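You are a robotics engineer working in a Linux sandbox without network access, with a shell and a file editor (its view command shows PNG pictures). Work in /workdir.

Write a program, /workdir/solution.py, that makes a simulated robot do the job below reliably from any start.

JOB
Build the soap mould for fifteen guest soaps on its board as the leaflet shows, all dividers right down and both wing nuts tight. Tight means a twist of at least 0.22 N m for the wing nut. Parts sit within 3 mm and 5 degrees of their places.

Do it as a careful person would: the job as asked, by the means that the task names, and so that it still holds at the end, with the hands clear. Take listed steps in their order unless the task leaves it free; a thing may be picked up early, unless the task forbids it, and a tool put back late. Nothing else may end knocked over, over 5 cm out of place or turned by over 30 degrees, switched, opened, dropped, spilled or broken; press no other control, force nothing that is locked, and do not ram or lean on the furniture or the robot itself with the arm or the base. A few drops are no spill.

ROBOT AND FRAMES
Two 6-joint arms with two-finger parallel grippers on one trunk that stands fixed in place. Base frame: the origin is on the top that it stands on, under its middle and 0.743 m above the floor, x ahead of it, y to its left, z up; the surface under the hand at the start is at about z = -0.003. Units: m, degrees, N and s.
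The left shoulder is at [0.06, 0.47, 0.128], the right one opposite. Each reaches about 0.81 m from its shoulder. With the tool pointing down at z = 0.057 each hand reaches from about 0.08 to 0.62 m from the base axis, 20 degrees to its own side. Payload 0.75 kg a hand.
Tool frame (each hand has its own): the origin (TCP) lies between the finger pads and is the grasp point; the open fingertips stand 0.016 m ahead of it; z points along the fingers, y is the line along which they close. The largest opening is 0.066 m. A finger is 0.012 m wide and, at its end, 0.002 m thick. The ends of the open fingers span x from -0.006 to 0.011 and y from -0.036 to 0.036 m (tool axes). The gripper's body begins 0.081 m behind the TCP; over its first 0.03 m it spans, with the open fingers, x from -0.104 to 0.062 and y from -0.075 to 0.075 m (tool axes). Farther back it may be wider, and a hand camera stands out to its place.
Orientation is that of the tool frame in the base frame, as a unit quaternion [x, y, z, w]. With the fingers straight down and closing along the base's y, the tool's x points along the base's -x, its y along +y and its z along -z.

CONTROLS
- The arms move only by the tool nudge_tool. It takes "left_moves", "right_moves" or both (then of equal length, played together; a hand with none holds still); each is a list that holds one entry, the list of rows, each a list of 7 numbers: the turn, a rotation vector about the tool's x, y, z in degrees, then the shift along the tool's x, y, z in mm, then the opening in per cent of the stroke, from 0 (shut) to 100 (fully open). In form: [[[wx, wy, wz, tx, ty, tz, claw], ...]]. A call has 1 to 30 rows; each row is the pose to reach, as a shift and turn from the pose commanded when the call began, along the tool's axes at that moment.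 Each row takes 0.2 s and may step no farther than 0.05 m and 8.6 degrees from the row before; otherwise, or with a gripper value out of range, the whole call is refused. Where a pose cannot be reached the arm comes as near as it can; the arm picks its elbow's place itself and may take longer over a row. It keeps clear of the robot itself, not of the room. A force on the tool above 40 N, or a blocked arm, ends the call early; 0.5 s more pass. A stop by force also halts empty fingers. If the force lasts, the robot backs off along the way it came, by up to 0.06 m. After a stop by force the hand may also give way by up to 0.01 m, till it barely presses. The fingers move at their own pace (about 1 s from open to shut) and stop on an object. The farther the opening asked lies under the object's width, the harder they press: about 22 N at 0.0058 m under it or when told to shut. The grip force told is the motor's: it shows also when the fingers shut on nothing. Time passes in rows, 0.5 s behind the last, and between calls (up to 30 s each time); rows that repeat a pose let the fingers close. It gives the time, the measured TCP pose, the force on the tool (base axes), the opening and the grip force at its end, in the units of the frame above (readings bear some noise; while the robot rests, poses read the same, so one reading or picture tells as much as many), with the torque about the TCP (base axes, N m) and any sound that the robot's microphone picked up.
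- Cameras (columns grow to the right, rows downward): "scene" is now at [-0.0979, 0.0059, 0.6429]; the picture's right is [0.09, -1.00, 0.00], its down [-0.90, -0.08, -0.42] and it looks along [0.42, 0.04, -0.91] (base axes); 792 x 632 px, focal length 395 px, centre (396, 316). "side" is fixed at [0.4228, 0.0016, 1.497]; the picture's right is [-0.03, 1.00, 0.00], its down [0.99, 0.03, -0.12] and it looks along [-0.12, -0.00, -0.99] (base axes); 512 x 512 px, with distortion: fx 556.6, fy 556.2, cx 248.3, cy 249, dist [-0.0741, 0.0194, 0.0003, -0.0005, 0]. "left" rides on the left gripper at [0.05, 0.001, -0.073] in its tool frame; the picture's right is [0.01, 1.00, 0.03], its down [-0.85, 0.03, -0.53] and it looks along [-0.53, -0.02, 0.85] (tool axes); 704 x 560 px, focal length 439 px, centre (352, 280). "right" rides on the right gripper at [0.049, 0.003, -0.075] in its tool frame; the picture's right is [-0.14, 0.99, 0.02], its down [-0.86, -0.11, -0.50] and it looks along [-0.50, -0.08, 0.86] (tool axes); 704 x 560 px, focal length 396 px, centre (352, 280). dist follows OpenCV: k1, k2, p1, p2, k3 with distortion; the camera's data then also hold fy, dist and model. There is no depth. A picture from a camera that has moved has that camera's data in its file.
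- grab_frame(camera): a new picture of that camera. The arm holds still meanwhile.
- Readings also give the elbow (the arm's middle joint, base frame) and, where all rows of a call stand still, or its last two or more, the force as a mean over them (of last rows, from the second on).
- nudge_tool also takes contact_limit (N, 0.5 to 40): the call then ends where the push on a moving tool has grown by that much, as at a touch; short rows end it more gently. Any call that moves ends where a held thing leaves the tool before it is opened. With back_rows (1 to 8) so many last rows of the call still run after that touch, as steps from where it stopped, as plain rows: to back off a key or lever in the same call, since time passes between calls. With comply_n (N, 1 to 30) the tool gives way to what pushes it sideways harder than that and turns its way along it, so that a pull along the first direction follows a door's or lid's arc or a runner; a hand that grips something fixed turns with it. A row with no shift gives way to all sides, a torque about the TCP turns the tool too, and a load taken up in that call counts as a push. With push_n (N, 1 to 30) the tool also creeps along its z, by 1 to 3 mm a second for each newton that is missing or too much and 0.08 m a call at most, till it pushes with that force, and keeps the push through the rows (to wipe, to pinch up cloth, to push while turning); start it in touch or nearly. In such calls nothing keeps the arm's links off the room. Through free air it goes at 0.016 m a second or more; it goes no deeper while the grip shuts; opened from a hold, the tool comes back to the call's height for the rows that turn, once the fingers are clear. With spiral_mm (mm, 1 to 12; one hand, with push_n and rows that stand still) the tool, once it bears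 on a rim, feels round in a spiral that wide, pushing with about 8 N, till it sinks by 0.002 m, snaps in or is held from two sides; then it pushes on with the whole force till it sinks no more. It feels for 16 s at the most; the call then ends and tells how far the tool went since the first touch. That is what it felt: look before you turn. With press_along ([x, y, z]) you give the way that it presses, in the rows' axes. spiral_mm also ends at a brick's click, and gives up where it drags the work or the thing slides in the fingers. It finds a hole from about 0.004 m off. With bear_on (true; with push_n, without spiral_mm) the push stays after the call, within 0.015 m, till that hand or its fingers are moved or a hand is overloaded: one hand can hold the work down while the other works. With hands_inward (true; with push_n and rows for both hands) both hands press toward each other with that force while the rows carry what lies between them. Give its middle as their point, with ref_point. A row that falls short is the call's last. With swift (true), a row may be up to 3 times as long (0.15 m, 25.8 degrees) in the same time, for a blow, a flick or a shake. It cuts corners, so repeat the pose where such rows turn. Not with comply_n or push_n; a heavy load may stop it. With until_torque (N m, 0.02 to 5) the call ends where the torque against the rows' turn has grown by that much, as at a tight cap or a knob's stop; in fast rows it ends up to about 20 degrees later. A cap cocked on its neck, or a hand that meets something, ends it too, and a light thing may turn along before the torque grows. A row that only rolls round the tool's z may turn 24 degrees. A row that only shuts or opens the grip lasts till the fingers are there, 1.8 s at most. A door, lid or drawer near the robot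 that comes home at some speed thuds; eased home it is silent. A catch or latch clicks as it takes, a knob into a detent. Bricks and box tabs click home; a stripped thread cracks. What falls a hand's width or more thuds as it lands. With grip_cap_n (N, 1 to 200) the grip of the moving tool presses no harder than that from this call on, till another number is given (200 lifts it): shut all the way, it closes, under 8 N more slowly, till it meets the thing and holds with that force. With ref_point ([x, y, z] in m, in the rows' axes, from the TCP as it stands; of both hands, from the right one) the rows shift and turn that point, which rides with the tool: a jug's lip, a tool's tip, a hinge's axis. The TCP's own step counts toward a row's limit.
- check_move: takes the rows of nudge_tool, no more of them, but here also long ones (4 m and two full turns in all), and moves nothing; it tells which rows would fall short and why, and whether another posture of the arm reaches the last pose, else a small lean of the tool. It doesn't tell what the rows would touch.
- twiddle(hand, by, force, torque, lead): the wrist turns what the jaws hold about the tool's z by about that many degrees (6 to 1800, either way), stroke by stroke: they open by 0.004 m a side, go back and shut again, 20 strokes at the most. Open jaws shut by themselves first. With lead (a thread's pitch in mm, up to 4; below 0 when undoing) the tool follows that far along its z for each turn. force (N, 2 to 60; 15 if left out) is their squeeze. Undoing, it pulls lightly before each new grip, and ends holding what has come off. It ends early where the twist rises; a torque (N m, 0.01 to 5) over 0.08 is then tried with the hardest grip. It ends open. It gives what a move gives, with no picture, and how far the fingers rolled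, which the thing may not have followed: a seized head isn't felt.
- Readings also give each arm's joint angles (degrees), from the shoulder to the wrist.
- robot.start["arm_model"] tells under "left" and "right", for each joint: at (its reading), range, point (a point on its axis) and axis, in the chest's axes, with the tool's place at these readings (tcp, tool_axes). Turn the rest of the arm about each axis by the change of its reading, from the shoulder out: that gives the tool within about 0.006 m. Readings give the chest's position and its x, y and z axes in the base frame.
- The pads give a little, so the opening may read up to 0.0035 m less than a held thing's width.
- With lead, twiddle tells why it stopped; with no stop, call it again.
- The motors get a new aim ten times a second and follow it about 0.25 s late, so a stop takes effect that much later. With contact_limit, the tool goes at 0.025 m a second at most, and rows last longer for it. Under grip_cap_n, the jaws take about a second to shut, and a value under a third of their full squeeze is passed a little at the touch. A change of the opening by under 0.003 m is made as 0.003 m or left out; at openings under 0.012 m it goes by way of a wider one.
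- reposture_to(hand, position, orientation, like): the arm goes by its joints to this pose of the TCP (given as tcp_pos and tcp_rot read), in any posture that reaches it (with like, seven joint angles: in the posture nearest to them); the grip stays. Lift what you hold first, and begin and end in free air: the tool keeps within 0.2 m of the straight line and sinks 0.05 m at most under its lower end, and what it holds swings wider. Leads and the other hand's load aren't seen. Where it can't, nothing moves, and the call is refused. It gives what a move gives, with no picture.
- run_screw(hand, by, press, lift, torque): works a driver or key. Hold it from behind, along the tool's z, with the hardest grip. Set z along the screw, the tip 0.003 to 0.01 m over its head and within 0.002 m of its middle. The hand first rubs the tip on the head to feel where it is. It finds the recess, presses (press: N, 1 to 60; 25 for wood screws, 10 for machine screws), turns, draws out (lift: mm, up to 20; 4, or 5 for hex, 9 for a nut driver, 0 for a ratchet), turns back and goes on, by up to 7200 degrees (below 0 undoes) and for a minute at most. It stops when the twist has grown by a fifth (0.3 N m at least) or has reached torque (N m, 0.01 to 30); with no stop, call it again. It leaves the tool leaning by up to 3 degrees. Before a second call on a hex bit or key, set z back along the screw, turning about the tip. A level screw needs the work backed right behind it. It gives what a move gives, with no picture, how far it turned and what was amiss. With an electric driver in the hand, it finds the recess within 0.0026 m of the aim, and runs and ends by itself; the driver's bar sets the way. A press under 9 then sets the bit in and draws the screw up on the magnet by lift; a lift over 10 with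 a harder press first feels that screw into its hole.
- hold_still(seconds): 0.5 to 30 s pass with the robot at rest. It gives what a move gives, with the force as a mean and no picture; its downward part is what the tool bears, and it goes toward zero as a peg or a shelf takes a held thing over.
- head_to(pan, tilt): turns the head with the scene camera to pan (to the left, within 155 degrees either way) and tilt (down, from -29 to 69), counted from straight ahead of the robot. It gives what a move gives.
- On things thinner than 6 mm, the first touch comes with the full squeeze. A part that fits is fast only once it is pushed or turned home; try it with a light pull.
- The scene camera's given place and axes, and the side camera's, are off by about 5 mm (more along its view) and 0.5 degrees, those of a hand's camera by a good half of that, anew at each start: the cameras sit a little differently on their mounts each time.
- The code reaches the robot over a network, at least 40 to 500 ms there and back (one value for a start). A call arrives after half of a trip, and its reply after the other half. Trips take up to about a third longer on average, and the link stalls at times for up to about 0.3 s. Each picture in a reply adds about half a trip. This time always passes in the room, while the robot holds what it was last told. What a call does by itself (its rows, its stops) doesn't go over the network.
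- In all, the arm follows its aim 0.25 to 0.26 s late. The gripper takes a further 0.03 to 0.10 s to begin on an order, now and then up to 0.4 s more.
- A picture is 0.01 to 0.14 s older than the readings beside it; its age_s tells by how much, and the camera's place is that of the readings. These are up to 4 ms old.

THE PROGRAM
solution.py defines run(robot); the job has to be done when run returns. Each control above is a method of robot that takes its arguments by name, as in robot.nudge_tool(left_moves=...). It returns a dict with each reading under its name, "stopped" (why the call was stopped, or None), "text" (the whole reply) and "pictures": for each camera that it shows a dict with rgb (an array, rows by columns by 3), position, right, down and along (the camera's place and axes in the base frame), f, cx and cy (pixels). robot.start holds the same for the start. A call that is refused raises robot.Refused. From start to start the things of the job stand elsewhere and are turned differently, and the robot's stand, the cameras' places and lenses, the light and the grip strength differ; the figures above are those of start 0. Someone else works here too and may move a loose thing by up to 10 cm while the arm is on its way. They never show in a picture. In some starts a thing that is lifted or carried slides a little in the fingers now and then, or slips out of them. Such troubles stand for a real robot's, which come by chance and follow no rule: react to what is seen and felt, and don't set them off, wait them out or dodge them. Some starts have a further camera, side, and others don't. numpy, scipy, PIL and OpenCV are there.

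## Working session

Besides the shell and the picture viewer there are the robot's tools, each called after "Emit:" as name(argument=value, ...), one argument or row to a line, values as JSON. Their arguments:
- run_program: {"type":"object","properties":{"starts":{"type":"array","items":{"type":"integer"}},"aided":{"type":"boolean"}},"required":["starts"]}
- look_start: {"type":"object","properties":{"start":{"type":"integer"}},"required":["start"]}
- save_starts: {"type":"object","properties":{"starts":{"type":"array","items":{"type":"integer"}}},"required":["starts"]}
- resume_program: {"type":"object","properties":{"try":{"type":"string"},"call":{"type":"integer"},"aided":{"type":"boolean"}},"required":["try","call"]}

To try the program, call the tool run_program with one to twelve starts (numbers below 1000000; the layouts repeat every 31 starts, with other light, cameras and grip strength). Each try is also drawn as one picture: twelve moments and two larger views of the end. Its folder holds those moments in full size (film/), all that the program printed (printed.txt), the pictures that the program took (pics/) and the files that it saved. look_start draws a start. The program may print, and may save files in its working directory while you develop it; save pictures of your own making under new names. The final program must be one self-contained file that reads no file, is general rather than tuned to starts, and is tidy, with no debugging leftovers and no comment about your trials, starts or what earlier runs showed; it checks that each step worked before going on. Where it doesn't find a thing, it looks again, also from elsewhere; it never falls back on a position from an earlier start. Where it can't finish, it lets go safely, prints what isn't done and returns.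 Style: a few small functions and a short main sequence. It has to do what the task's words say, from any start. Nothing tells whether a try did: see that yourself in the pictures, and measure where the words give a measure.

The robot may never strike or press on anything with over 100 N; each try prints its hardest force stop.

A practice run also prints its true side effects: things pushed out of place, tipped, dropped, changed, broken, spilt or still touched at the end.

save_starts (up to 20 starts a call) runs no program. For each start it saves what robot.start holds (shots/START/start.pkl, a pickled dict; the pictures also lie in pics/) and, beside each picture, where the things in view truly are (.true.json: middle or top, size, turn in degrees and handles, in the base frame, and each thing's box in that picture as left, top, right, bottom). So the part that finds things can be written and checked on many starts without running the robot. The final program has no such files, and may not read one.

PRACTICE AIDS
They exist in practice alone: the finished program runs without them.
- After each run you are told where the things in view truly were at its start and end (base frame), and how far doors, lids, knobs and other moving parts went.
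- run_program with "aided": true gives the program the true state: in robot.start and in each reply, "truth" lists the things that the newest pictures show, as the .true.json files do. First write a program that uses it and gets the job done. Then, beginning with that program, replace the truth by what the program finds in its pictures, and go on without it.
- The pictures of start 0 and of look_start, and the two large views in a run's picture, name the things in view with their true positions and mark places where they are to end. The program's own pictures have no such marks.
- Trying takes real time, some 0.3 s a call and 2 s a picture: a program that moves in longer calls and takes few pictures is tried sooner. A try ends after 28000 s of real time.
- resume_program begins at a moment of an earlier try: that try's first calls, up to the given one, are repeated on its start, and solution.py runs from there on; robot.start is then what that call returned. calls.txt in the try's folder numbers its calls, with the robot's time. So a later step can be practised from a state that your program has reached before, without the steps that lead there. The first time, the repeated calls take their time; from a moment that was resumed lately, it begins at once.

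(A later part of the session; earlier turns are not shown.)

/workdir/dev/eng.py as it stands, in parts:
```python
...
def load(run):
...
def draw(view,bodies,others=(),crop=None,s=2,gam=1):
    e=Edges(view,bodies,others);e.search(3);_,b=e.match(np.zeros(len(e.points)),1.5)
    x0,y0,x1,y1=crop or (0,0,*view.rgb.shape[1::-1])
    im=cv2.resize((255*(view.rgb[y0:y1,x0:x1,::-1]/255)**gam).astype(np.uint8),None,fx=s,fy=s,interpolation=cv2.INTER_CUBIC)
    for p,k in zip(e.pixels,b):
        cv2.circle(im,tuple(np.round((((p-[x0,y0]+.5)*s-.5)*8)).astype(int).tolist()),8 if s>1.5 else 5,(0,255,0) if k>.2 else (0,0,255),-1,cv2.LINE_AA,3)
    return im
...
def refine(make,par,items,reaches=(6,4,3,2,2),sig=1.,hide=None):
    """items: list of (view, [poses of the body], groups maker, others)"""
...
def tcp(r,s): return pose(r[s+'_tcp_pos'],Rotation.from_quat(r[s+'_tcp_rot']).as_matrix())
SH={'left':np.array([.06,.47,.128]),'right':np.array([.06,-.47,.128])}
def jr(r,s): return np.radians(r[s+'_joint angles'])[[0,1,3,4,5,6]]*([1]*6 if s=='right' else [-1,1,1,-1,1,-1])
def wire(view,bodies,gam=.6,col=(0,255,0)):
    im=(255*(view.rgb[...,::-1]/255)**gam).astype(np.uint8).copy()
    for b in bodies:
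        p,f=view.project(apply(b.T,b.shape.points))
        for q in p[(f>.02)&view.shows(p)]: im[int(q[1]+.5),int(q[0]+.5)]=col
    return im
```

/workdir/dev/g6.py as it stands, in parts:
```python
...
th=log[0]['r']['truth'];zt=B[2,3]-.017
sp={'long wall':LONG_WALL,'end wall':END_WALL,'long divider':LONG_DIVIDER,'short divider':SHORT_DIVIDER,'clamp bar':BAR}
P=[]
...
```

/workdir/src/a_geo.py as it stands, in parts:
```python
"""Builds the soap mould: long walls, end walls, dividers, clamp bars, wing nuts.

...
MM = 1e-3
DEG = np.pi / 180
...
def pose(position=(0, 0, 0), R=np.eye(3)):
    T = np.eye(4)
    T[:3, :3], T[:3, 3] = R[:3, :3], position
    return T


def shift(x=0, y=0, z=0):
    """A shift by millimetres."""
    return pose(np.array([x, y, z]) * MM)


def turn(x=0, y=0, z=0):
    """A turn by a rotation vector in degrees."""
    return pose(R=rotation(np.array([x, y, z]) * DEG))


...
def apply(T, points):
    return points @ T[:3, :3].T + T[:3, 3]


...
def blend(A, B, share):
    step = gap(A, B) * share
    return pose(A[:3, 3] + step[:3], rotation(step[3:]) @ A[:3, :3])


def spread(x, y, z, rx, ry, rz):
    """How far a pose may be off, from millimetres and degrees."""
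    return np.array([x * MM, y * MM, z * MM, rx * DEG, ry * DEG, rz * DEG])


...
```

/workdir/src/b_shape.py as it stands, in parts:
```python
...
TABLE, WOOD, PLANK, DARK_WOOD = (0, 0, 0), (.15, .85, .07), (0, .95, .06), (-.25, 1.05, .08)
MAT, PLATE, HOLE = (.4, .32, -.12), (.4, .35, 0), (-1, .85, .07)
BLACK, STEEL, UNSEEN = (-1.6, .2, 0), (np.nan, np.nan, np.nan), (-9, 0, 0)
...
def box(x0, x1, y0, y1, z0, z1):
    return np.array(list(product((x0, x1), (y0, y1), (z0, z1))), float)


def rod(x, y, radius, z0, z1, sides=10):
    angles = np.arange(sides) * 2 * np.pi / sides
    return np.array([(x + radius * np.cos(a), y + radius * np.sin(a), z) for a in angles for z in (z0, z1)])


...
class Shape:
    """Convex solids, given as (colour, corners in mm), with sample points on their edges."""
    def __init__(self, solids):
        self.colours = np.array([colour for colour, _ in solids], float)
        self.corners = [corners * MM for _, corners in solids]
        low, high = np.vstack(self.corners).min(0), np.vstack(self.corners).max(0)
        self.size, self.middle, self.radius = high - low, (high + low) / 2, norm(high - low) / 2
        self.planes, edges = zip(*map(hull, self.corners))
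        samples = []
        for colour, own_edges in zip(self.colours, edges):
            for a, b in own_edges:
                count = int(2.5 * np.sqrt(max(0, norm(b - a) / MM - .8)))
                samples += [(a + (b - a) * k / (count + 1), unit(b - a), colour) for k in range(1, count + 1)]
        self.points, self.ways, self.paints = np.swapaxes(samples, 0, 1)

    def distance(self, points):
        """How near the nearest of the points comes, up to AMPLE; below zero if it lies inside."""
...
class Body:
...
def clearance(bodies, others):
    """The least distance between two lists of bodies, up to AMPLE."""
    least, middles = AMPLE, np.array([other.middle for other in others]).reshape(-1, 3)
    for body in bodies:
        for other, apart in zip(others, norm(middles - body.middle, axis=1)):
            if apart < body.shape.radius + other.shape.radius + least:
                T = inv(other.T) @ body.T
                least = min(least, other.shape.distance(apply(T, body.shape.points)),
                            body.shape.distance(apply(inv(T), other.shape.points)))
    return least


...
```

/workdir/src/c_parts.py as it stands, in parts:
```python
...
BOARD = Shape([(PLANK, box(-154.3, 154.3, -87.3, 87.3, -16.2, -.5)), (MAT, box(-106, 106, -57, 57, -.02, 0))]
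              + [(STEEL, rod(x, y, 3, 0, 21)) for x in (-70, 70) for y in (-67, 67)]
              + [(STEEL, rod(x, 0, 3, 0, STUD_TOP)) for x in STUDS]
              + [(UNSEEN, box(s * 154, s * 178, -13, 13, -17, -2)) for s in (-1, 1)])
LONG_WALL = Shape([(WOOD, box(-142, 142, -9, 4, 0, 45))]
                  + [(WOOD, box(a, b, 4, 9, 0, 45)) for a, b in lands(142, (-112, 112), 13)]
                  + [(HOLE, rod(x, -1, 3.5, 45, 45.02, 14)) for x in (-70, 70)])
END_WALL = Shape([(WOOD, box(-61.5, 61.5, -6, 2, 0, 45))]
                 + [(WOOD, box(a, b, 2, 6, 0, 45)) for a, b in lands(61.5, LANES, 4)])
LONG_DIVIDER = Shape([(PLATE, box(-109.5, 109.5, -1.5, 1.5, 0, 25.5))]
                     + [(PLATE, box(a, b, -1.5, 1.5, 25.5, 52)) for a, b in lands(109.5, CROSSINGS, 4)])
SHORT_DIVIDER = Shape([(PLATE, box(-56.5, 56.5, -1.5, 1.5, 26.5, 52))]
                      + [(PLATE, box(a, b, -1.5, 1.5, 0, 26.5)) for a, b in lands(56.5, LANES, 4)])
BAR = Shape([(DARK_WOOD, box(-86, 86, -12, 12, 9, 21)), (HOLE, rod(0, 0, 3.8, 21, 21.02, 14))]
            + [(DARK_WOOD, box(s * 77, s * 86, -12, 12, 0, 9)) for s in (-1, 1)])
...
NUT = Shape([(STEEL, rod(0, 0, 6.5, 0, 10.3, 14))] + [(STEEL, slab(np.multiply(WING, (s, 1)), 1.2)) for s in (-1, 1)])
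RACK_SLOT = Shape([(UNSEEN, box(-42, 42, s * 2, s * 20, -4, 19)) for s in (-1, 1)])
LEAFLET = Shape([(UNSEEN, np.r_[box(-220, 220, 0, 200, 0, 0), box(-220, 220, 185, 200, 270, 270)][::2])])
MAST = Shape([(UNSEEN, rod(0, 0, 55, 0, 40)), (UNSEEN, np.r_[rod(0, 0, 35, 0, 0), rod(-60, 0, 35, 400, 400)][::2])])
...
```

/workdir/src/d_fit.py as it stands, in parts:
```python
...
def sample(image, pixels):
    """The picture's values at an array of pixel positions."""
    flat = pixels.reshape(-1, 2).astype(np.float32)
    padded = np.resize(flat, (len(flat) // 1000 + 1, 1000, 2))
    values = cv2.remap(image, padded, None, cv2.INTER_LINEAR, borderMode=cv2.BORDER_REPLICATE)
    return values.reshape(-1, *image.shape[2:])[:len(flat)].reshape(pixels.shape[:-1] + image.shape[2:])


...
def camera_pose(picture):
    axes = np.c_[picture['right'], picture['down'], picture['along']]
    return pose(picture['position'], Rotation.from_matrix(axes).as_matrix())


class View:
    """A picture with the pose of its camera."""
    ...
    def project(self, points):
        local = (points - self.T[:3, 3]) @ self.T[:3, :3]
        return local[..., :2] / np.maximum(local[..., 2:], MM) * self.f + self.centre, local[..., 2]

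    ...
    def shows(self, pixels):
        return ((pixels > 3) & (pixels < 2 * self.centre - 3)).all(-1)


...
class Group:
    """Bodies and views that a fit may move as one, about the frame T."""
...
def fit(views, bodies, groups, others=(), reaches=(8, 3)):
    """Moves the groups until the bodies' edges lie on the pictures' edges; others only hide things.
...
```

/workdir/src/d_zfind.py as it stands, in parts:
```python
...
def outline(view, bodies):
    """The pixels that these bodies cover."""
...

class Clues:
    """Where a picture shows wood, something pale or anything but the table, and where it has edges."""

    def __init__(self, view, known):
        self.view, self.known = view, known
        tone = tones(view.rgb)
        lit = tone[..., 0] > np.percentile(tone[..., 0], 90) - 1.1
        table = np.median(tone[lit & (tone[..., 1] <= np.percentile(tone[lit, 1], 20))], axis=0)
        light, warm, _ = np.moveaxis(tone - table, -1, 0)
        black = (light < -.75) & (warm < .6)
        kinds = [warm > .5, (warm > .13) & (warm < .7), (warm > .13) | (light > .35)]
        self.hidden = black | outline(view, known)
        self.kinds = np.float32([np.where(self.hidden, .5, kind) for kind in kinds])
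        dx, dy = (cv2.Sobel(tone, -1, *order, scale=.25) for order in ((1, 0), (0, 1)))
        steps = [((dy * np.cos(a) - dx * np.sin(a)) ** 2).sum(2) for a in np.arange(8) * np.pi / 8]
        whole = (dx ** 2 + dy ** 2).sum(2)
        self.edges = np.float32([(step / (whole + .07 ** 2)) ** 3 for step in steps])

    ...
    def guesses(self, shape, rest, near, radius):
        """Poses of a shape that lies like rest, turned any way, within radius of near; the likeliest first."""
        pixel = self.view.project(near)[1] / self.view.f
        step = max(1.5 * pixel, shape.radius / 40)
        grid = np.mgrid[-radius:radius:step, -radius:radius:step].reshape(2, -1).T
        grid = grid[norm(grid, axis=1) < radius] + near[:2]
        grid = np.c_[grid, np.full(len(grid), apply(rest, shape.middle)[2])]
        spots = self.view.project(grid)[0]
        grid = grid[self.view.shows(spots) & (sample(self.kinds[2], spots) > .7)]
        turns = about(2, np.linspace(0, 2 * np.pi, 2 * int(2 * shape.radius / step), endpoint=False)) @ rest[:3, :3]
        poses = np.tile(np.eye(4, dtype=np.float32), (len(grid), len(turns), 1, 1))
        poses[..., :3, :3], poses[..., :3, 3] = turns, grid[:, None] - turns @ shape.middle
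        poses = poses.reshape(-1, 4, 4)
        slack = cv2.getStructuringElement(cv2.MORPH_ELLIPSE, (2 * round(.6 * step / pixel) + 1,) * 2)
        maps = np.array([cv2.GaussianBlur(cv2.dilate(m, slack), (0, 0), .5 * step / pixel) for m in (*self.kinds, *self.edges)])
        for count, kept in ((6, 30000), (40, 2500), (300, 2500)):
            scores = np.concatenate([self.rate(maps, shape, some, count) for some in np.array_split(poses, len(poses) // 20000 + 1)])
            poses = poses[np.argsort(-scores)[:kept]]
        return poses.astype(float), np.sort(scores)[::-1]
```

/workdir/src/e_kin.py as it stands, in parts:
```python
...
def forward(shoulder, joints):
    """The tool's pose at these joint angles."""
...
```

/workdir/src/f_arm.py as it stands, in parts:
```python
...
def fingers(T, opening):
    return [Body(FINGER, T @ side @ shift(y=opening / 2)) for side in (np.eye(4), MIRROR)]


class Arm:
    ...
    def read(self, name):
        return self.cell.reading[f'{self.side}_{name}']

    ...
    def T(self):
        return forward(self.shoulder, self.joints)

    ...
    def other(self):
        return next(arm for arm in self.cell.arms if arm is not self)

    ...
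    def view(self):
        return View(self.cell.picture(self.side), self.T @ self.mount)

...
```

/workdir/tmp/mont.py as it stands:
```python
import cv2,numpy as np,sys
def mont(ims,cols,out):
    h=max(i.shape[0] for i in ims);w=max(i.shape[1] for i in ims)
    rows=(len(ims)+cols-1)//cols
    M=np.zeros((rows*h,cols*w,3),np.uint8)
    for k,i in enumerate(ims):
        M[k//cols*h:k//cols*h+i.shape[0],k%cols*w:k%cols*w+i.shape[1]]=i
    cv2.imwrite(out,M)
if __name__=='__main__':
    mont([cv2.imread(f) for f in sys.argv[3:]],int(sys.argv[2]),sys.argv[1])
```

```bash
cd /workdir/dev && python3 -c "
from eng import *
for d in sorted(glob.glob('/workdir/runs/008*')):
    log=pickle.load(open(d+'/log.pkl','rb'))
    D=[e['drive'] for e in log if 'drive' in e]
    r=log[-1]['r']
    if len(log)<50:
        print(d[-7:],'short',jr(r,'left')/DEG,np.array(r['left_tcp_pos'])*1000,r['left_force'],[l for l in r['text'].split('\n') if ':' not in l or 'short' in l or 'note' in l])
    for x in D:
        if x['after'][2]>138*DEG: print('    ok',x['after']/DEG,forward(SH[x['side']],x['after'])[:3,3]*1000,(x['sent']-x['after'])/DEG)
for d in ('008_start8','008_start12'):
  log=pickle.load(open('/workdir/runs/'+d+'/log.pkl','rb'))
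  for e in log:
    if 'drive' in e and e['drive']['side']=='right':
        x=e['drive'];print(np.sign(x['path'][-1]-x['path'][-2]).astype(int),(x['sent']-x['after'])/DEG,(x['path'][-1]-x['path'][-2])/DEG)
  print()
"
```

```text
    ok [-88.46 -33.88 140.48  54.87  49.71  26.91] [191.8 204.6 203.8] [ 0.01 -1.24  0.06  0.25 -0.31  0.3 ]
    ok [-112.38  -26.13  141.91   12.4    79.06 -144.37] [ 44.6 322.  104.3] [ 0.11 -0.87  0.12  0.02  0.   -0.5 ]
start13 short [-108.8   -4.   144.2   27.9   78.6   25.5] [107.1 324.3  59.5] [0.5, -2.0, 4.3] ["left hand out of reach, approached as far as the arm can: row 7 (row 7: the arm would meet the robot's body; short by 0.006 m and 6.0 degrees)"]
    ok [-51.97   3.38 138.67  28.66  83.41  19.44] [220.5 419.3  62.2] [0.12 0.33 0.14 0.36 0.43 0.05]
    ok [ -2.14 -21.84 143.1   65.65  78.98  58.22] [ 257.8 -298.6  184.2] [-0.05 -1.09  0.04  0.57  0.01  0.23]
_start2 short [-47.5   0.8 140.3  24.5  77.2  19.1] [215.3 420.1  47.9] [1.8, -1.2, 4.2] ["left hand out of reach, approached as far as the arm can: row 22 (row 22: the arm would meet the robot's body; short by 0.004 m and 4.0 degrees)"]
    ok [-89.17 -37.51 146.1   57.3   41.75 103.49] [175.8 204.  191.2] [-0.14 -1.2  -0.19 -0.45 -0.26  0.95]
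    ok [ 12.56 -12.47 139.79 -61.95  85.05 -50.22] [283.  339.7 167.1] [ 0.55  0.27 -0.73 -0.34  0.78  0.16]
start21 short [ -94.2  -25.6  142.     7.5   78.1 -122.3] [ 75.  324.9  99.2] [0.8, -1.9, 4.7] ["left hand out of reach, approached as far as the arm can: row 6 (row 6: the arm would meet the robot's body; short by 0.009 m and 1.0 degrees)"]
    ok [ -48.16  -30.83  141.3   -48.82   29.07 -116.39] [219.1 182.8 190.5] [ 0.07 -0.91 -0.3  -0.05 -0.11 -0.55]
    ok [-96.23 -21.4  139.69  60.67  50.19  10.57] [161.8 169.6 160.2] [-0.07  0.14 -0.94  0.5   0.15  0.01]
    ok [ 12.93 -25.18 149.07 -71.83  75.27 -58.42] [280.7 332.3 179.4] [ 0.14 -1.07  0.29 -0.35 -0.2  -0.24]
    ok [-101.07  -32.37  140.41   55.52   68.96    4.91] [170.4 233.6 198. ] [ 0.21 -1.08 -0.71  0.44 -0.41  0.3 ]
    ok [-37.15   0.11 142.31  41.28  77.43  27.57] [260.4 479.6  66.3] [ 0.26 -1.47  0.32  0.2  -0.12 -0.  ]
    ok [ -1.3  -12.75 139.9  -64.06  67.26 -60.76] [300.5 298.8 141.8] [ 0.61 -1.07 -0.38 -0.03  0.55  0.18]
    ok [-74.6  -26.52 144.21  15.3   60.32 -86.71] [156.  294.   89.6] [-0.17 -0.91 -0.27  0.36  0.49 -0.35]
    ok [-21.15 -16.19 141.15  61.96  91.86  47.73] [ 273.5 -363.6  187.7] [-0.2  -1.19  0.22  0.39  0.31 -0.01]
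_start3 short [-50.3 -16.3 140.7   6.8  75.1  47.3] [176.4 365.7  76.1] [3.1, -1.1, 2.4] ["left hand out of reach, approached as far as the arm can: row 2 (row 2: the arm would meet the robot's body; short by 0.004 m and 3.0 degrees)"]
    ok [-48.9  -31.35 144.6  -56.31  31.8  -31.36] [193.7 183.5 176.3] [ 0.35 -1.07  0.3  -0.87 -0.38  0.34]
    ok [ 30.56 -22.33 146.91 -43.03  89.79 -47.37] [220.8 406.6 137.4] [-0.11 -0.33 -0.06 -0.31  0.25 -0.4 ]
start30 short [-118.    -3.2  143.6   30.3   79.8   30.9] [ 88.6 312.6  64.1] [0.3, -2.9, 4.2] ["left hand out of reach, approached as far as the arm can: row 11 (row 11: the arm would meet the robot's body; short by 0.007 m and 5.0 degrees)"]
    ok [-44.27 -37.02 142.59 -39.15  31.12 153.24] [229.  214.2 200.1] [ 0.1  -0.84  0.02  0.02 -0.33 -0.18]
    ok [-81.16 -37.71 142.06  41.88  34.7   47.75] [180.  192.4 204.9] [-0.24 -1.02  0.14  0.2   0.14 -0.3 ]
    ok [  84.83  -30.07  140.08  -55.97   36.81 -106.77] [ 186.8 -169.3  197.4] [ 0.26 -1.19  0.2  -0.54 -0.16 -0.24]
    ok [ -37.01  -30.16  140.26  -53.56   37.05 -106.91] [247.7 207.2 192.5] [ 0.55 -1.15  0.09 -0.62 -0.04  0.47]
    ok [-86.43 -25.76 138.5   58.14  38.27 102.08] [184.8 157.4 187.4] [ 0.07 -0.04 -0.16  0.34 -0.32  0.08]
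    ok [-86.49  -1.07 144.26  41.76  75.04  25.26] [197.5 328.4  61.3] [ 0.51 -1.19  0.2   0.32 -0.22  0.07]
    ok [ 55.83 -30.84 151.67 -38.78  95.91 -37.22] [195.7 448.3 140.1] [ 0.08 -0.99 -0.03 -0.23  0.43 -0.09]
    ok [-43.13 -26.8  149.6   52.56  96.93  49.45] [ 229.6 -413.1  172. ] [-0.21 -0.57  0.07  0.31  0.36 -0.23]
    ok [  60.22  -32.03  138.56  -15.76   37.48 -156.16] [ 236.7 -227.7  171.5] [ 0.22 -0.95 -0.86 -0.36 -0.18  0.1 ]
    ok [ 42.33 -32.43 139.48  15.89  38.74 153.35] [ 251.6 -249.2  164.8] [-0.02 -1.09 -0.06 -0.24 -0.12  0.36]
[ 1  1 -1 -1 -1  1] [-0.03  0.16 -1.36 -0.11 -0.03  0.08] [ 3.04  1.22 -0.53 -0.1  -1.56  0.33]
[-1 -1  1  1 -1  1] [ 0.09 -1.4  -0.24  0.42 -0.1   0.56] [-1.75 -0.72  2.09  3.4  -0.5   2.11]
[ 1 -1 -1 -1 -1 -1] [ 0.13 -1.32 -0.67 -0.26 -0.32 -0.27] [ 1.59 -0.37 -0.3  -3.3  -0.91 -6.3 ]
[-1  1 -1  1  1 -1] [-0.16 -0.17 -0.98  0.19  0.12 -0.19] [-0.11  1.97 -2.62  0.48  1.89 -0.24]
[-1 -1  1  1  1  1] [-0.23 -2.65 -0.1   0.27  0.04  0.17] [-0.38 -0.05  0.02  0.7   0.01  8.41]
[ 1 -1  1  1 -1  1] [ 0.16 -2.13  0.1   0.14 -0.43  0.29] [ 0.13 -1.47  2.72  0.04 -2.51  0.44]
[-1 -1 -1  1  1 -1] [ 0.12 -1.82 -0.51 -0.1  -0.24  0.32] [-0.42 -0.3  -0.09  0.25  0.5  -8.59]
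[ 1  1 -1 -1  1  1] [ 0.12 -0.11 -1.22 -0.24  0.36  0.25] [ 0.31  1.28 -1.24 -1.17  0.96  7.03]
[-1 -1  1  1 -1 -1] [-0.39 -1.84 -0.07  0.46 -0.02 -0.48] [-0.97 -1.19  1.65  1.4  -0.56 -6.4 ]
[-1  1  1  1  1  1] [-0.25 -0.02 -0.18  0.32  0.3   0.14] [-1.62  0.24  1.    1.72  0.36  6.87]
[ 1 -1 -1 -1  1 -1] [ 0.26 -1.51 -0.53 -0.24 -0.   -0.08] [ 0.04 -2.06 -1.44 -3.41  1.79 -3.36]

[ 1  1 -1 -1 -1  1] [ 0.18 -0.07 -1.06 -0.24 -0.17  0.22] [ 3.09  1.13 -0.31 -0.04 -1.76  0.09]
[ 1  1 -1 -1  1 -1] [ 0.14 -0.44 -0.58 -0.43  0.18 -0.31] [ 0.59  1.39 -1.74 -0.79  0.87 -6.23]
[-1 -1  1  1 -1  1] [-0.15 -1.29  0.04  0.56  0.06  0.1 ] [-1.46 -1.05  1.96  2.29 -0.56  4.71]
[ 1  1 -1 -1  1  1] [ 0.11 -0.4  -0.86  0.    0.34  0.47] [ 1.01  1.4  -2.56 -1.55  0.68  2.86]
[ 1 -1  1 -1 -1 -1] [ 0.04 -1.65  0.12  0.   -0.53 -0.43] [ 0.78 -1.13  1.75 -1.84 -1.26 -5.91]
[-1  1 -1  1  1  1] [-0.11 -0.12 -0.73 -0.33 -0.07  0.7 ] [-0.29  0.17 -0.47  1.44  0.19  8.27]
[-1  1 -1  1  1 -1] [-0.21 -0.17 -0.88  0.5   0.58 -0.38] [-1.71  1.19 -1.11  2.26  1.79 -5.03]
[ 1  1 -1 -1 -1  1] [ 0.07 -0.44 -0.67 -0.34 -0.38  0.06] [ 1.75  0.34 -0.96 -3.84 -0.63  4.56]
[-1 -1  1  1  1 -1] [-0.18 -1.84  0.01  0.52  0.37 -0.11] [-2.26 -0.84  1.96  3.08  0.12 -0.52]
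[ 1 -1 -1 -1 -1 -1] [ 0.09 -1.95 -0.57  0.02 -0.44 -0.15] [ 0.59 -0.49 -0.06 -1.67 -0.44 -8.19]
[-1 -1 -1 -1  1  1] [-0.37 -1.07 -0.71  0.09  0.12 -0.12] [-0.86 -1.59 -0.58 -1.2   2.07  6.09]
```

```bash
cd /workdir/dev && cat > r1.py <<'E'
from eng import *
R=[]
for k,d in enumerate(sorted(glob.glob('/workdir/runs/008*'))):
    log=pickle.load(open(d+'/log.pkl','rb'))
    for e in log:
        if 'drive' in e and len(e['drive']['path'])>2:
            x=e['drive'];R.append((x['after'],x['path'][-1]-x['path'][-2],x['sent']-x['after'],np.full(6,2*k+(x['side']=='left'))))
q,dq,lag,arm=np.swapaxes(R,0,1);lag/=DEG
def cog(q): return (forward(np.zeros(3),q)@shift(z=-120))[:,2,3]
G=np.stack([-(cog(q+1e-4*e)-cog(q))/1e-4 for e in np.eye(6)],1)
for j in range(6):
  for s in(1,-1):
    m=dq[:,j]*s>.3*DEG;A=np.c_[np.ones(m.sum()),G[m,j]];c=np.linalg.lstsq(A,lag[m,j],rcond=1e-6)[0];r=lag[m,j]-A@c
    pa=np.array([r[arm[m,0]==a].mean() for a in arm[m,0]])
    print(j,s,m.sum(),c,'sd',r.std().round(2),'within',(r-pa).std().round(2))
E
python3 r1.py
```

```text
0 1 104 [0.16 0.  ] sd 0.18 within 0.16
0 -1 106 [-0.15 -0.  ] sd 0.13 within 0.11
1 1 100 [ 0.35 -1.2 ] sd 0.18 within 0.16
1 -1 103 [-0.03 -5.07] sd 0.18 within 0.15
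2 1 84 [ 0.26 -0.59] sd 0.19 within 0.18
2 -1 102 [-0.58 -0.81] sd 0.26 within 0.24
3 1 95 [ 0.11 -5.28] sd 0.18 within 0.16
3 -1 94 [-0.16 -5.57] sd 0.2 within 0.18
4 1 90 [ 0.19 -3.46] sd 0.19 within 0.16
4 -1 96 [-0.23 -2.66] sd 0.2 within 0.18
5 1 111 [0.18 0.  ] sd 0.26 within 0.24
5 -1 110 [-0.19 -0.  ] sd 0.27 within 0.24
```

```bash
cd /workdir && python3 - <<'E'
s=open('src/d_zfind.py').read()
s=s.replace("pixel = self.view.project(near)[1] / self.view.f","pixel = max(.05, self.view.project(near)[1]) / self.view.f")
s=s.rstrip('\n')+'''

    def find(self, shape, rest, near, radius, tries):
        """Bodies of this shape fitted to the picture, each with a score from 0 to 1."""
        (poses, scores), found = self.guesses(shape, rest, near, radius), []
        ends = shape.middle + np.outer([-.5, .5], shape.size * [1, 0, 0])
        while len(poses) and tries:
            body, places = Body(shape, poses[0]), np.einsum('kij,nj->kni', poses[:, :3, :3], ends) + poses[:, None, :3, 3]
            scale = np.clip(shape.size / 8, 5 * MM, None)
            apart = np.min([norm((places - order) @ body.T[:3, :3] / scale, axis=2).max(1) for order in (places[0], places[0, ::-1])], 0)
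            score, poses, scores, tries = scores[0], poses[apart > 1], scores[apart > 1], tries - 1
            if clearance([body], self.known) > -2 * MM:
                share, count = fit([self.view], [body], [Group([body], pose(body.middle), spread(3, 3, 2, 0, 0, 2))], self.known, (4, 2))
                found.append((share[0] * score / 2, body, share[0], score, count[0]))
        return sorted(found, key=lambda pair: -pair[0])


'''
open('src/d_zfind.py','w').write(s)
E
cat >> dev/eng.py <<'E'
SP={'long wall':LONG_WALL,'end wall':END_WALL,'long divider':LONG_DIVIDER,'short divider':SHORT_DIVIDER,'clamp bar':BAR,'wing nut':NUT}
def scenes(start=False):
    for d in sorted(glob.glob('/workdir/runs/008*'))+['/workdir/runs/007_start0']:
        log=pickle.load(open(d+'/log.pkl','rb'));p=dict(log[4]['r']['pictures']['scene']);p['rgb']=cv2.imread(sorted(glob.glob(d+'/pics/*scene.png'))[-1])[...,::-1]
        yield d.split('start')[1],View(p,camera_pose(p)),log[4]['r']['truth'],log[6]['state']['mould'][0][1] if 'state' in log[6] else log[-1]['end']['mould'][0][1],[]
    if start:
        B=pickle.load(open('/workdir/tmp/boards2.pkl','rb'))
        for i in (1,5,6,7,10,11,14,15,17,18,19,20,22,23,24,25,27,29):
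            r=pickle.load(open(f'/workdir/shots/{i}/start.pkl','rb'));p=r['pictures']['scene']
            yield 's%d'%i,View(p,camera_pose(p)),json.load(open(f'/workdir/shots/{i}/pics/000_scene.true.json'))['things'],B[i],[]
E
cat > dev/f2.py <<'E'
from eng import *
for n,w,truth,B,_ in list(scenes())[:7]:
    known=[Body(BOARD,B)];zt=B[2,3]-.017;t0=time.time();line=n
    for name,cnt in(('long wall',2),('long divider',2),('end wall',2),('clamp bar',2),('short divider',4),('wing nut',2)):
        S=SP[name];rest=pose((0,0,zt))@(shift(z=4) if 'div' in name else shift(z=6.5)@turn(x=90) if S is NUT else np.eye(4))
        F=Clues(w,known).find(S,rest,np.array([.25,0,0]),.68,cnt+6)
        tc=np.array([t['centre'] for t in truth if t['name']==name])
        acc=[];line+='\n  '+name[:6]+' '
        for f in F:
            if clearance([f[1]],acc)>-MM:
                acc.append(f[1]);line+='%.2f,%.2f%s '%(f[2],f[3],'*' if norm(tc-f[1].middle,axis=1).min()<.02 else '')
                if len(acc)>cnt:break
        known=known+acc[:cnt]
    print(line,round(time.time()-t0))
E
cd dev && OMP_NUM_THREADS=1 python3 f2.py
```

```text
12
  long w 0.99,1.55* 0.99,1.53* 0.99,1.51* 
  long d 0.52,1.82 0.48,1.82 0.48,1.81 
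  end wa 0.66,1.50 
  clamp  1.00,1.47* 1.00,1.41* 0.93,1.48* 
  short  0.66,1.74 0.45,1.70 0.43,1.73 0.38,1.73 
  wing n 0.91,1.69 0.78,1.61  31
13
  long w 0.90,1.52* 0.90,1.47* 0.85,1.56* 
  long d 0.50,1.85 0.49,1.84 0.48,1.86 
  end wa 0.54,1.70 0.41,1.71 0.23,1.72 
  clamp  1.00,1.54* 0.61,1.40 0.33,1.48 
  short  0.77,1.74 0.64,1.81 0.57,1.81 0.57,1.76 
  wing n 0.92,1.65 0.89,1.61  35
16
  long w 0.99,1.68* 0.99,1.61* 0.99,1.59* 
  long d 0.54,1.84 0.49,1.83 0.48,1.82 
  end wa 0.61,1.51 0.59,1.53 0.55,1.52 
  clamp  0.95,1.45* 0.96,1.42* 0.91,1.47* 
  short  0.68,1.75 0.63,1.75 0.62,1.77 0.55,1.76 0.50,1.77 
  wing n 0.96,1.58 0.89,1.57 0.80,1.59  26
2
  long w 0.98,1.48* 0.98,1.42* 0.90,1.50* 
  long d 0.51,1.82 0.48,1.81 0.46,1.81 
  end wa 0.96,1.63* 0.96,1.60* 0.50,1.61 
  clamp  0.93,1.48* 0.94,1.44* 0.85,1.52* 
  short  0.51,1.74 0.45,1.73 0.44,1.74 0.42,1.74 0.42,1.74 
  wing n 0.92,1.65 0.81,1.61  28
21
  long w 0.99,1.56* 1.00,1.53* 1.00,1.39* 
  long d 0.52,1.80 0.50,1.81 0.49,1.81 
  end wa 0.82,1.57* 0.70,1.58 0.68,1.59 
  clamp  1.00,1.44* 0.99,1.41* 1.00,1.37* 
  short  0.74,1.72 0.69,1.74 0.67,1.76 0.59,1.73 0.48,1.73 
  wing n 0.94,1.63 0.93,1.64 0.92,1.62  25
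26
  long w 1.00,1.52* 0.99,1.52* 1.00,1.43* 
  long d 1.00,1.79* 0.46,1.79 0.46,1.79 
  end wa 0.98,1.54* 0.58,1.52 0.42,1.52 
  clamp  1.00,1.43* 0.56,1.45 0.57,1.44 
  short  0.71,1.71 0.53,1.73 0.51,1.73 0.50,1.70 
  wing n 0.97,1.60* 0.89,1.59 0.88,1.59  37
28
  long w 0.99,1.51* 0.99,1.47* 0.99,1.42* 
  long d 0.44,1.86 0.44,1.86 0.43,1.85 
  end wa 0.94,1.70* 0.93,1.58* 
  clamp  0.99,1.40* 1.00,1.35* 0.99,1.35* 
  short  0.83,1.77 0.56,1.81 0.57,1.79 0.44,1.81 0.40,1.80 
  wing n 0.93,1.64 0.80,1.59  41
```

```bash
cd /workdir && cat > dev/f3.py <<'E'
from eng import *
ims=[]
for n,w,truth,B,_ in list(scenes())[:4]:
    c=Clues(w,[]);t=[t for t in truth if t['name']=='leaflet']
    if t:
        t=t[0];print(t);L=Body(LEAFLET,pose([*t['centre'][:2],t['foot_top_z'][0]],turn(z=t['yaw']))@shift(y=-96.5))
    ims+=[wire(w,[L],1)[:400],(np.moveaxis(c.kinds,0,-1)[...,::-1]*255).astype(np.uint8)[:400]]
mont(ims[2:6],2,'/workdir/tmp/m.png')
E
cd dev && OMP_NUM_THREADS=1 python3 f3.py
```

```text
Traceback (most recent call last):
  File "/workdir/dev/f3.py", line 7, in <module>
    ims+=[wire(w,[L],1)[:400],(np.moveaxis(c.kinds,0,-1)[...,::-1]*255).astype(np.uint8)[:400]]
                  ^
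NameError: name 'L' is not defined
```

View /workdir/tmp/m.png

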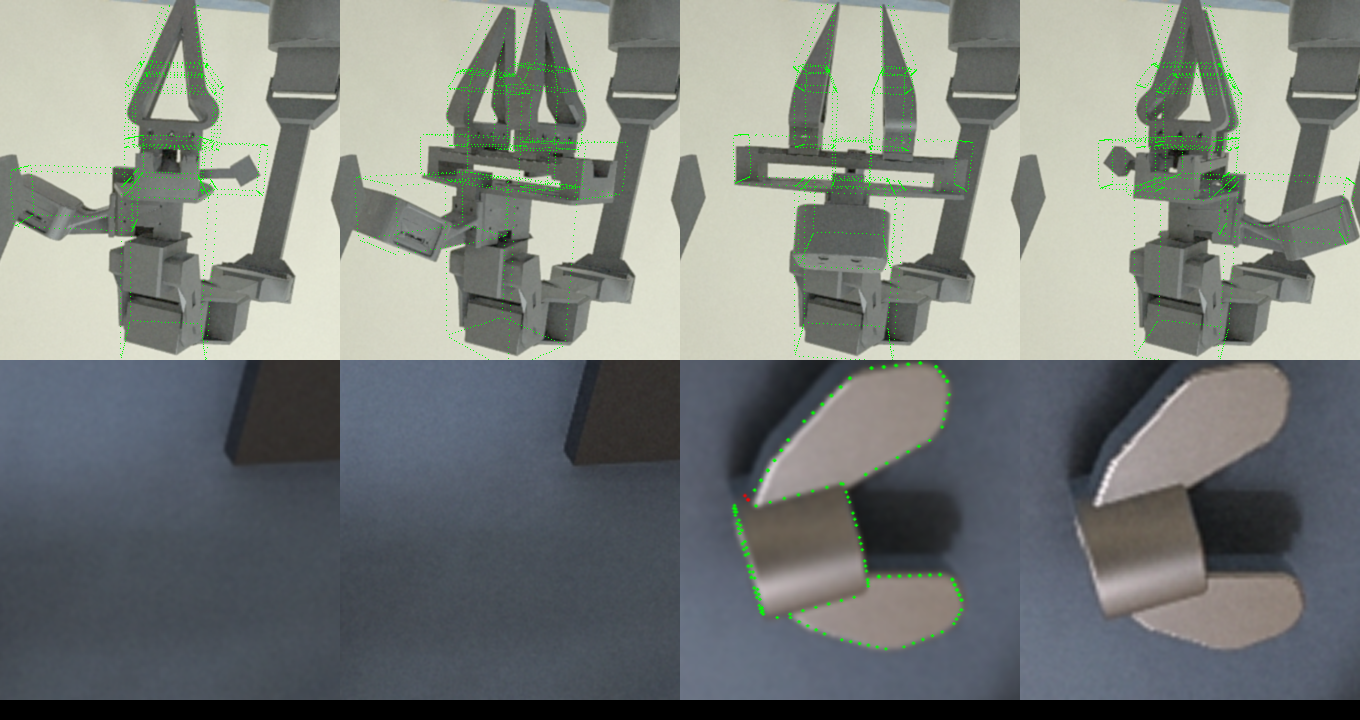

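```bash
cd /workdir && cat > dev/f3.py <<'E'
from eng import *
ims=[]
for n,w,truth,B,_ in list(scenes())[1:3]:
    c=Clues(w,[]);t=[t for t in json.load(open(f'/workdir/shots/{n}/pics/000_scene.true.json'))['things'] if t['name']=='leaflet'];L=[]
    if t:
        t=t[0];print(t);L=[Body(LEAFLET,pose([*t['centre'][:2],t['foot_top_z'][0]],turn(z=t['yaw']))@shift(y=-96.5))]
    ims+=[wire(w,L,1)[:400],(np.moveaxis(c.kinds,0,-1)[...,::-1]*255).astype(np.uint8)[:400]]
mont(ims,2,'/workdir/tmp/m.png')
E
rm tmp/m.png; cd dev && OMP_NUM_THREADS=1 python3 f3.py
```

```text
{'name': 'leaflet', 'centre': [0.628, 0.052, 0.125], 'size': [0.42, 0.193, 0.265], 'yaw': -75.0, 'tilt': 0, 'foot_top_z': [-0.007, 0.258], 'box': [281, 2, 497, 196]}
{'name': 'leaflet', 'centre': [0.605, 0.009, 0.131], 'size': [0.42, 0.193, 0.265], 'yaw': -77.0, 'tilt': 0, 'foot_top_z': [-0.002, 0.264], 'box': [340, 141, 512, 273]}
```

View /workdir/tmp/m.png

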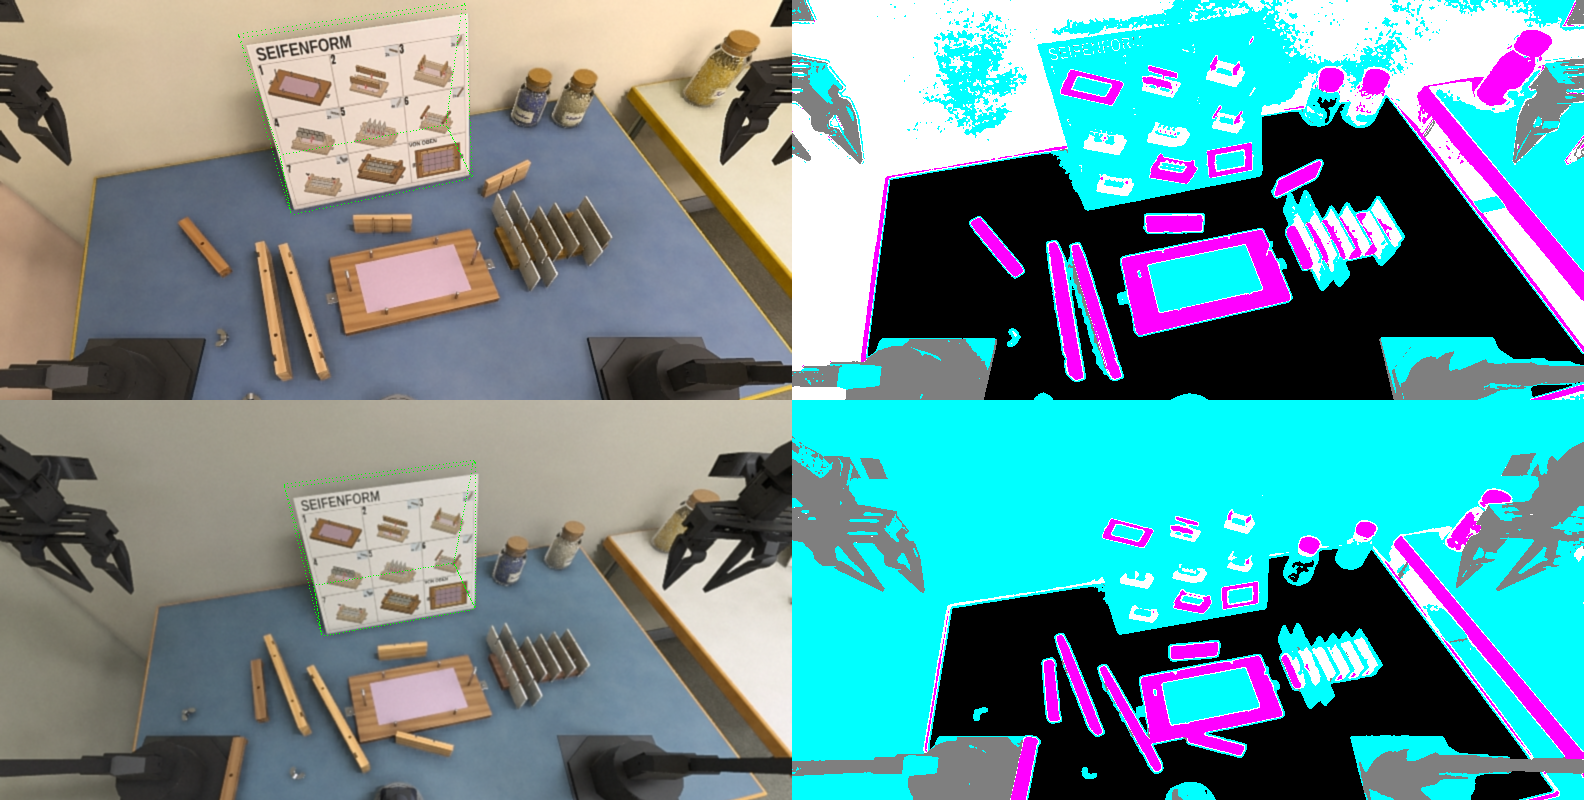

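```bash
cd /workdir && python3 - <<'E'
s=open('src/c_parts.py').read()
a=s.index('LEAFLET =');b=s.index('MAST =')
s=s[:a]+'''LEAFLET = Shape([(PLATE, np.r_[box(-210, 210, 0, 1, 1, 1), box(-210, 210, 191, 192, 264, 264)][::2])])
FOOT_PLATE = Shape([(UNSEEN, box(-200, 108, -112, 112, -5, 0))])
PEDESTAL = Shape([(UNSEEN, rod(0, 0, 75, 0, 85)), (UNSEEN, rod(0, 0, 58, 85, 150))])
'''+s[b:]
open('src/c_parts.py','w').write(s)
s=open('src/b_shape.py').read()
s=s.replace('''np.swapaxes(samples, 0, 1)
''','''np.swapaxes(samples, 0, 1)
        self.feelers = np.vstack([self.points, [corners.mean(0) for corners in self.corners]])
''').replace("apply(T, body.shape.points)","apply(T, body.shape.feelers)").replace("apply(inv(T), other.shape.points)","apply(inv(T), other.shape.feelers)")
open('src/b_shape.py','w').write(s)
s=open('src/d_zfind.py').read()
s=s.replace('''        self.hidden = black | outline(view, known)
        self.kinds = np.float32([np.where(self.hidden, .5, kind) for kind in kinds])
''','''        covered = outline(view, known)
        wooden = outline(view, [body for body in known if body.shape.colours[0, 1] > .5 or body.shape is RACK_SLOT])
        hidden = black | wooden | (covered & ~kinds[0])
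        self.kinds = np.float32([np.where(hidden, .5, kind) for kind in kinds])
        self.bare = ~kinds[2] & ~black
        self.top = table_top(self.bare & lit)
        self.unknown = kinds[2] & ~grown(covered, 3) & ~grown(black & ~grown(~black, 3), 6)
''')
s=s.replace('''class Clues:''','''def grown(mask, pixels):
    return cv2.dilate(mask.astype(np.uint8), cv2.getStructuringElement(cv2.MORPH_ELLIPSE, (2 * pixels + 1,) * 2)) > 0


def table_top(bare):
    """The convex area that the larger patches of bare table span."""
    _, labels, facts, _ = cv2.connectedComponentsWithStats((~grown(~bare, 2)).astype(np.uint8))
    large = (labels > 0) & (facts[labels, 4] >= facts[1:, 4].max(initial=0) / 20)
    top = np.zeros(bare.shape, np.uint8)
    if large.any():
        cv2.fillConvexPoly(top, cv2.convexHull(cv2.findNonZero(large.astype(np.uint8))), 1)
    return top > 0


def specks(mask, size):
    """The patches of a mask that are about as long as size, in pixels."""
    _, labels, facts, _ = cv2.connectedComponentsWithStats(grown(mask, max(1, round(size / 25))).astype(np.uint8))
    length = facts[:, 2:4].max(1)
    return (labels > 0) & ((length > size / 3) & (length < 1.7 * size) & (facts[:, 4] > size ** 2 / 14))[labels]


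class Clues:''')
s=s.replace('''        grid = grid[self.view.shows(spots) & (sample(self.kinds[2], spots) > .7)]
''','''        across = 2 * shape.radius / pixel
        likely = grown(specks(self.unknown, across), round(across / 6)) if shape is NUT else self.kinds[2] > .7
        grid = grid[self.view.shows(spots) & (sample(np.float32(likely & self.top), spots) > .5)]
''')
open('src/d_zfind.py','w').write(s)
E
cat > dev/f2.py <<'E'
from eng import *
from multiprocessing import Pool
SC=list(scenes(len(sys.argv)>1))
def job(k):
    n,w,truth,B,_=SC[k]
    zt=B[2,3]-.017;t0=time.time();line=n
    known=[Body(BOARD,B),Body(MAST,np.eye(4))]+[Body(S,pose((.06,y,zt))) for S in(FOOT_PLATE,PEDESTAL) for y in(.47,-.47)]
    c=Clues(w,known);c.top[:]=True
    F=c.find(LEAFLET,pose((0,0,zt)),B[:3,3]+[.3,0,0],.22,4);known.append(F[0][1]);line+=' leaflet '+' '.join('%.2f,%.2f'%f[2:4] for f in F)
    for name,cnt in(('long wall',2),('long divider',2),('end wall',2),('clamp bar',2),('short divider',4),('wing nut',2)):
        S=SP[name];rest=pose((0,0,zt))@(shift(z=4) if 'div' in name else shift(z=6.5)@turn(x=90) if S is NUT else np.eye(4))
        F=Clues(w,known).find(S,rest,np.array([.25,0,0]),.68,2*cnt+6)
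        tc=np.array([t['centre'] for t in truth if t['name']==name]+[[9,9,9]])
        acc=[];line+=' | '+name[0]+name.split()[1][0]+' '
        for f in F:
            if clearance([f[1]],acc)>MM:
                acc.append(f[1]);line+='%d,%d%s '%(f[2]*100,f[3]*100,'' if norm(tc-f[1].middle,axis=1).min()<.025 else 'X')
                if len(acc)>cnt:break
        known=known+acc[:cnt]+[Body(RACK_SLOT,b.T) for b in acc[:cnt] if 'div' in name]
    cv2.imwrite(f'/workdir/tmp/sv_{n}.png',wire(w,known,1))
    return line+' t%d'%(time.time()-t0)
for l in Pool(2).map(job,range(len(SC))): print(l)
E
cd dev && OMP_NUM_THREADS=1 python3 f2.py
```

```text
12 leaflet 0.78,1.60 0.57,1.61 0.49,1.54 0.48,1.53 | lw 99,155 99,153  | ld 96,171X 85,154 55,163X  | ew 100,149 99,143  | cb 100,147 93,147 0,135X  | sd 93,153 82,149 76,151X 67,150X 66,151X  | wn 99,140 98,138 91,139X  t9
13 leaflet 0.71,1.54 0.57,1.50 0.50,1.48 0.46,1.48 | lw 90,151 84,156  | ld 100,170X 96,158 53,160X  | ew 99,159 73,162X 31,157X  | cb 100,154 0,135X  | sd 72,158X 60,152X 57,155X 45,156X 44,150X  | wn 97,154 98,143 73,133X  t10
16 leaflet 0.68,1.45 0.57,1.37 0.53,1.43 0.46,1.39 | lw 98,167 99,160  | ld 100,173X 81,170X 78,167X  | ew 99,141 97,136X 90,143  | cb 98,145 91,146  | sd 75,172X 76,166X  | wn 97,151 89,142  t8
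2 leaflet 0.71,1.46 0.60,1.42 0.51,1.41 0.47,1.40 | lw 98,149 90,150  | ld 92,175 91,171 56,173X  | ew 98,159  | cb 93,148 98,138  | sd 67,168X 58,173X  | wn 94,148 99,136  t8
21 leaflet 0.77,1.47 0.65,1.38 0.46,1.38 0.46,1.40 | lw 99,156 99,152  | ld 90,156 77,167X 56,165X  | ew 90,150 81,157 65,146X  | cb 99,144 99,140 56,129X  | sd 85,161X 70,168X 53,158X  | wn 99,152 92,142 83,143X  t7
26 leaflet 0.76,1.62 0.77,1.57 0.61,1.54 0.48,1.53 | lw 99,151 99,151  | ld 100,179 89,175 49,175X  | ew 98,154 46,146X  | cb 99,143 99,142  | sd 62,171X 49,167X  | wn 96,160 95,135 75,135X  t13
28 leaflet 0.56,1.50 0.50,1.49 0.46,1.51 0.30,1.50 | lw 98,151 99,146  | ld 74,178X 48,182X  | ew 94,170  | cb 100,139 99,135  | sd 87,163X 78,169X 73,171X 72,163X 56,163X  | wn 98,123  t16
3 leaflet 0.74,1.52 0.57,1.50 0.56,1.51 0.50,1.48 | lw 97,151 96,148  | ld 81,177X 74,173X  | ew 95,153 86,155 76,156X  | cb 100,149 93,156 67,122X  | sd 87,163X 79,169X 79,166X 53,163X  | wn 99,132 69,109  t13
30 leaflet 0.70,1.45 0.45,1.40 0.43,1.39 0.35,1.36 | lw 91,148 93,144  | ld 59,176X 32,176X  | ew 99,135 61,137X 58,134X  | cb 91,133 96,126 49,118X  | sd 57,170X 48,170X  | wn 96,145  t10
4 leaflet 0.53,1.47 0.48,1.44 0.44,1.45 0.28,1.43 | lw 98,146 94,144  | ld 43,175X 26,167X 16,167X  | ew 99,157 88,147 60,149X  | cb 99,152 99,140 54,126X  | sd 78,167X 69,167X  | wn 99,153 96,154  t17
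8 leaflet 0.45,1.45 0.45,1.43 0.41,1.47 0.30,1.44 | lw 98,153 96,147  | ld 60,166X 42,178X  | ew 95,158 58,145X  | cb 99,142 95,146  | sd 87,169X 77,167X 52,166X  | wn 98,164 91,151X  t19
9 leaflet 0.56,1.46 0.51,1.56 0.50,1.48 0.49,1.46 | lw 98,153 97,147  | ld 52,187X  | ew 100,164 40,154X  | cb 98,147 49,129X  | sd 70,154X 57,162X 47,153X 29,154X 25,156X  | wn 93,156 97,141  t15
0 leaflet 0.53,1.47 0.46,1.46 0.46,1.43 0.43,1.43 | lw 96,151 97,138  | ld 42,176X  | ew 100,135 100,133 40,132X  | cb 94,139 100,128 45,126X  | sd 74,163X 52,159X 40,159X 38,159X  | wn 99,142 95,146  t14
```

```bash
cd /workdir && cat > dev/h2.py <<'E'
from eng import *
log,V=load('/workdir/runs/005_start0')
P,C=pickle.load(open('/workdir/tmp/C4.pkl','rb'))
N={v['file'].split('/')[-1][:3]:v for v in V if v['cam']!='scene'}
W={n:View(N[n],C[n]) for n in('041','046','043','055','038','048')}
D=[Body(SP[n],T) for n,T in P if 'div' in n]
def rack(a,b,c,h): return Shape([(PLANK,box(-a,a,-b,c,-4,h))])
R=Body(rack(42,108,108,16),blend(D[0].T,D[5].T,.5))
F={n:fingers(W[n].T@inv(camera_pose(N[n]))@tcp(N[n]['last'],N[n]['cam']),62) for n in W}
refine(rack,dict(a=42,b=108,c=108,h=15),[(W[n],[R],[],[Group([R],R.T,spread(2,.01,.01,.01,.01,.5))],D+F[n]) for n in W],reaches=(12,8,4,3,2),sig=3)
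mont([cv2.resize(draw(W[n],[R]+D,F[n],s=1),None,fx=.8,fy=.8,interpolation=cv2.INTER_AREA) for n in('041','046','055')],3,'/workdir/tmp/m.png')
E
cd dev && OMP_NUM_THREADS=1 python3 h2.py
```

```text
a=49.89(0.04) b=109.16(0.05) c=108.82(0.04) h=13.83(0.08) res 0.3 share 0.74
```

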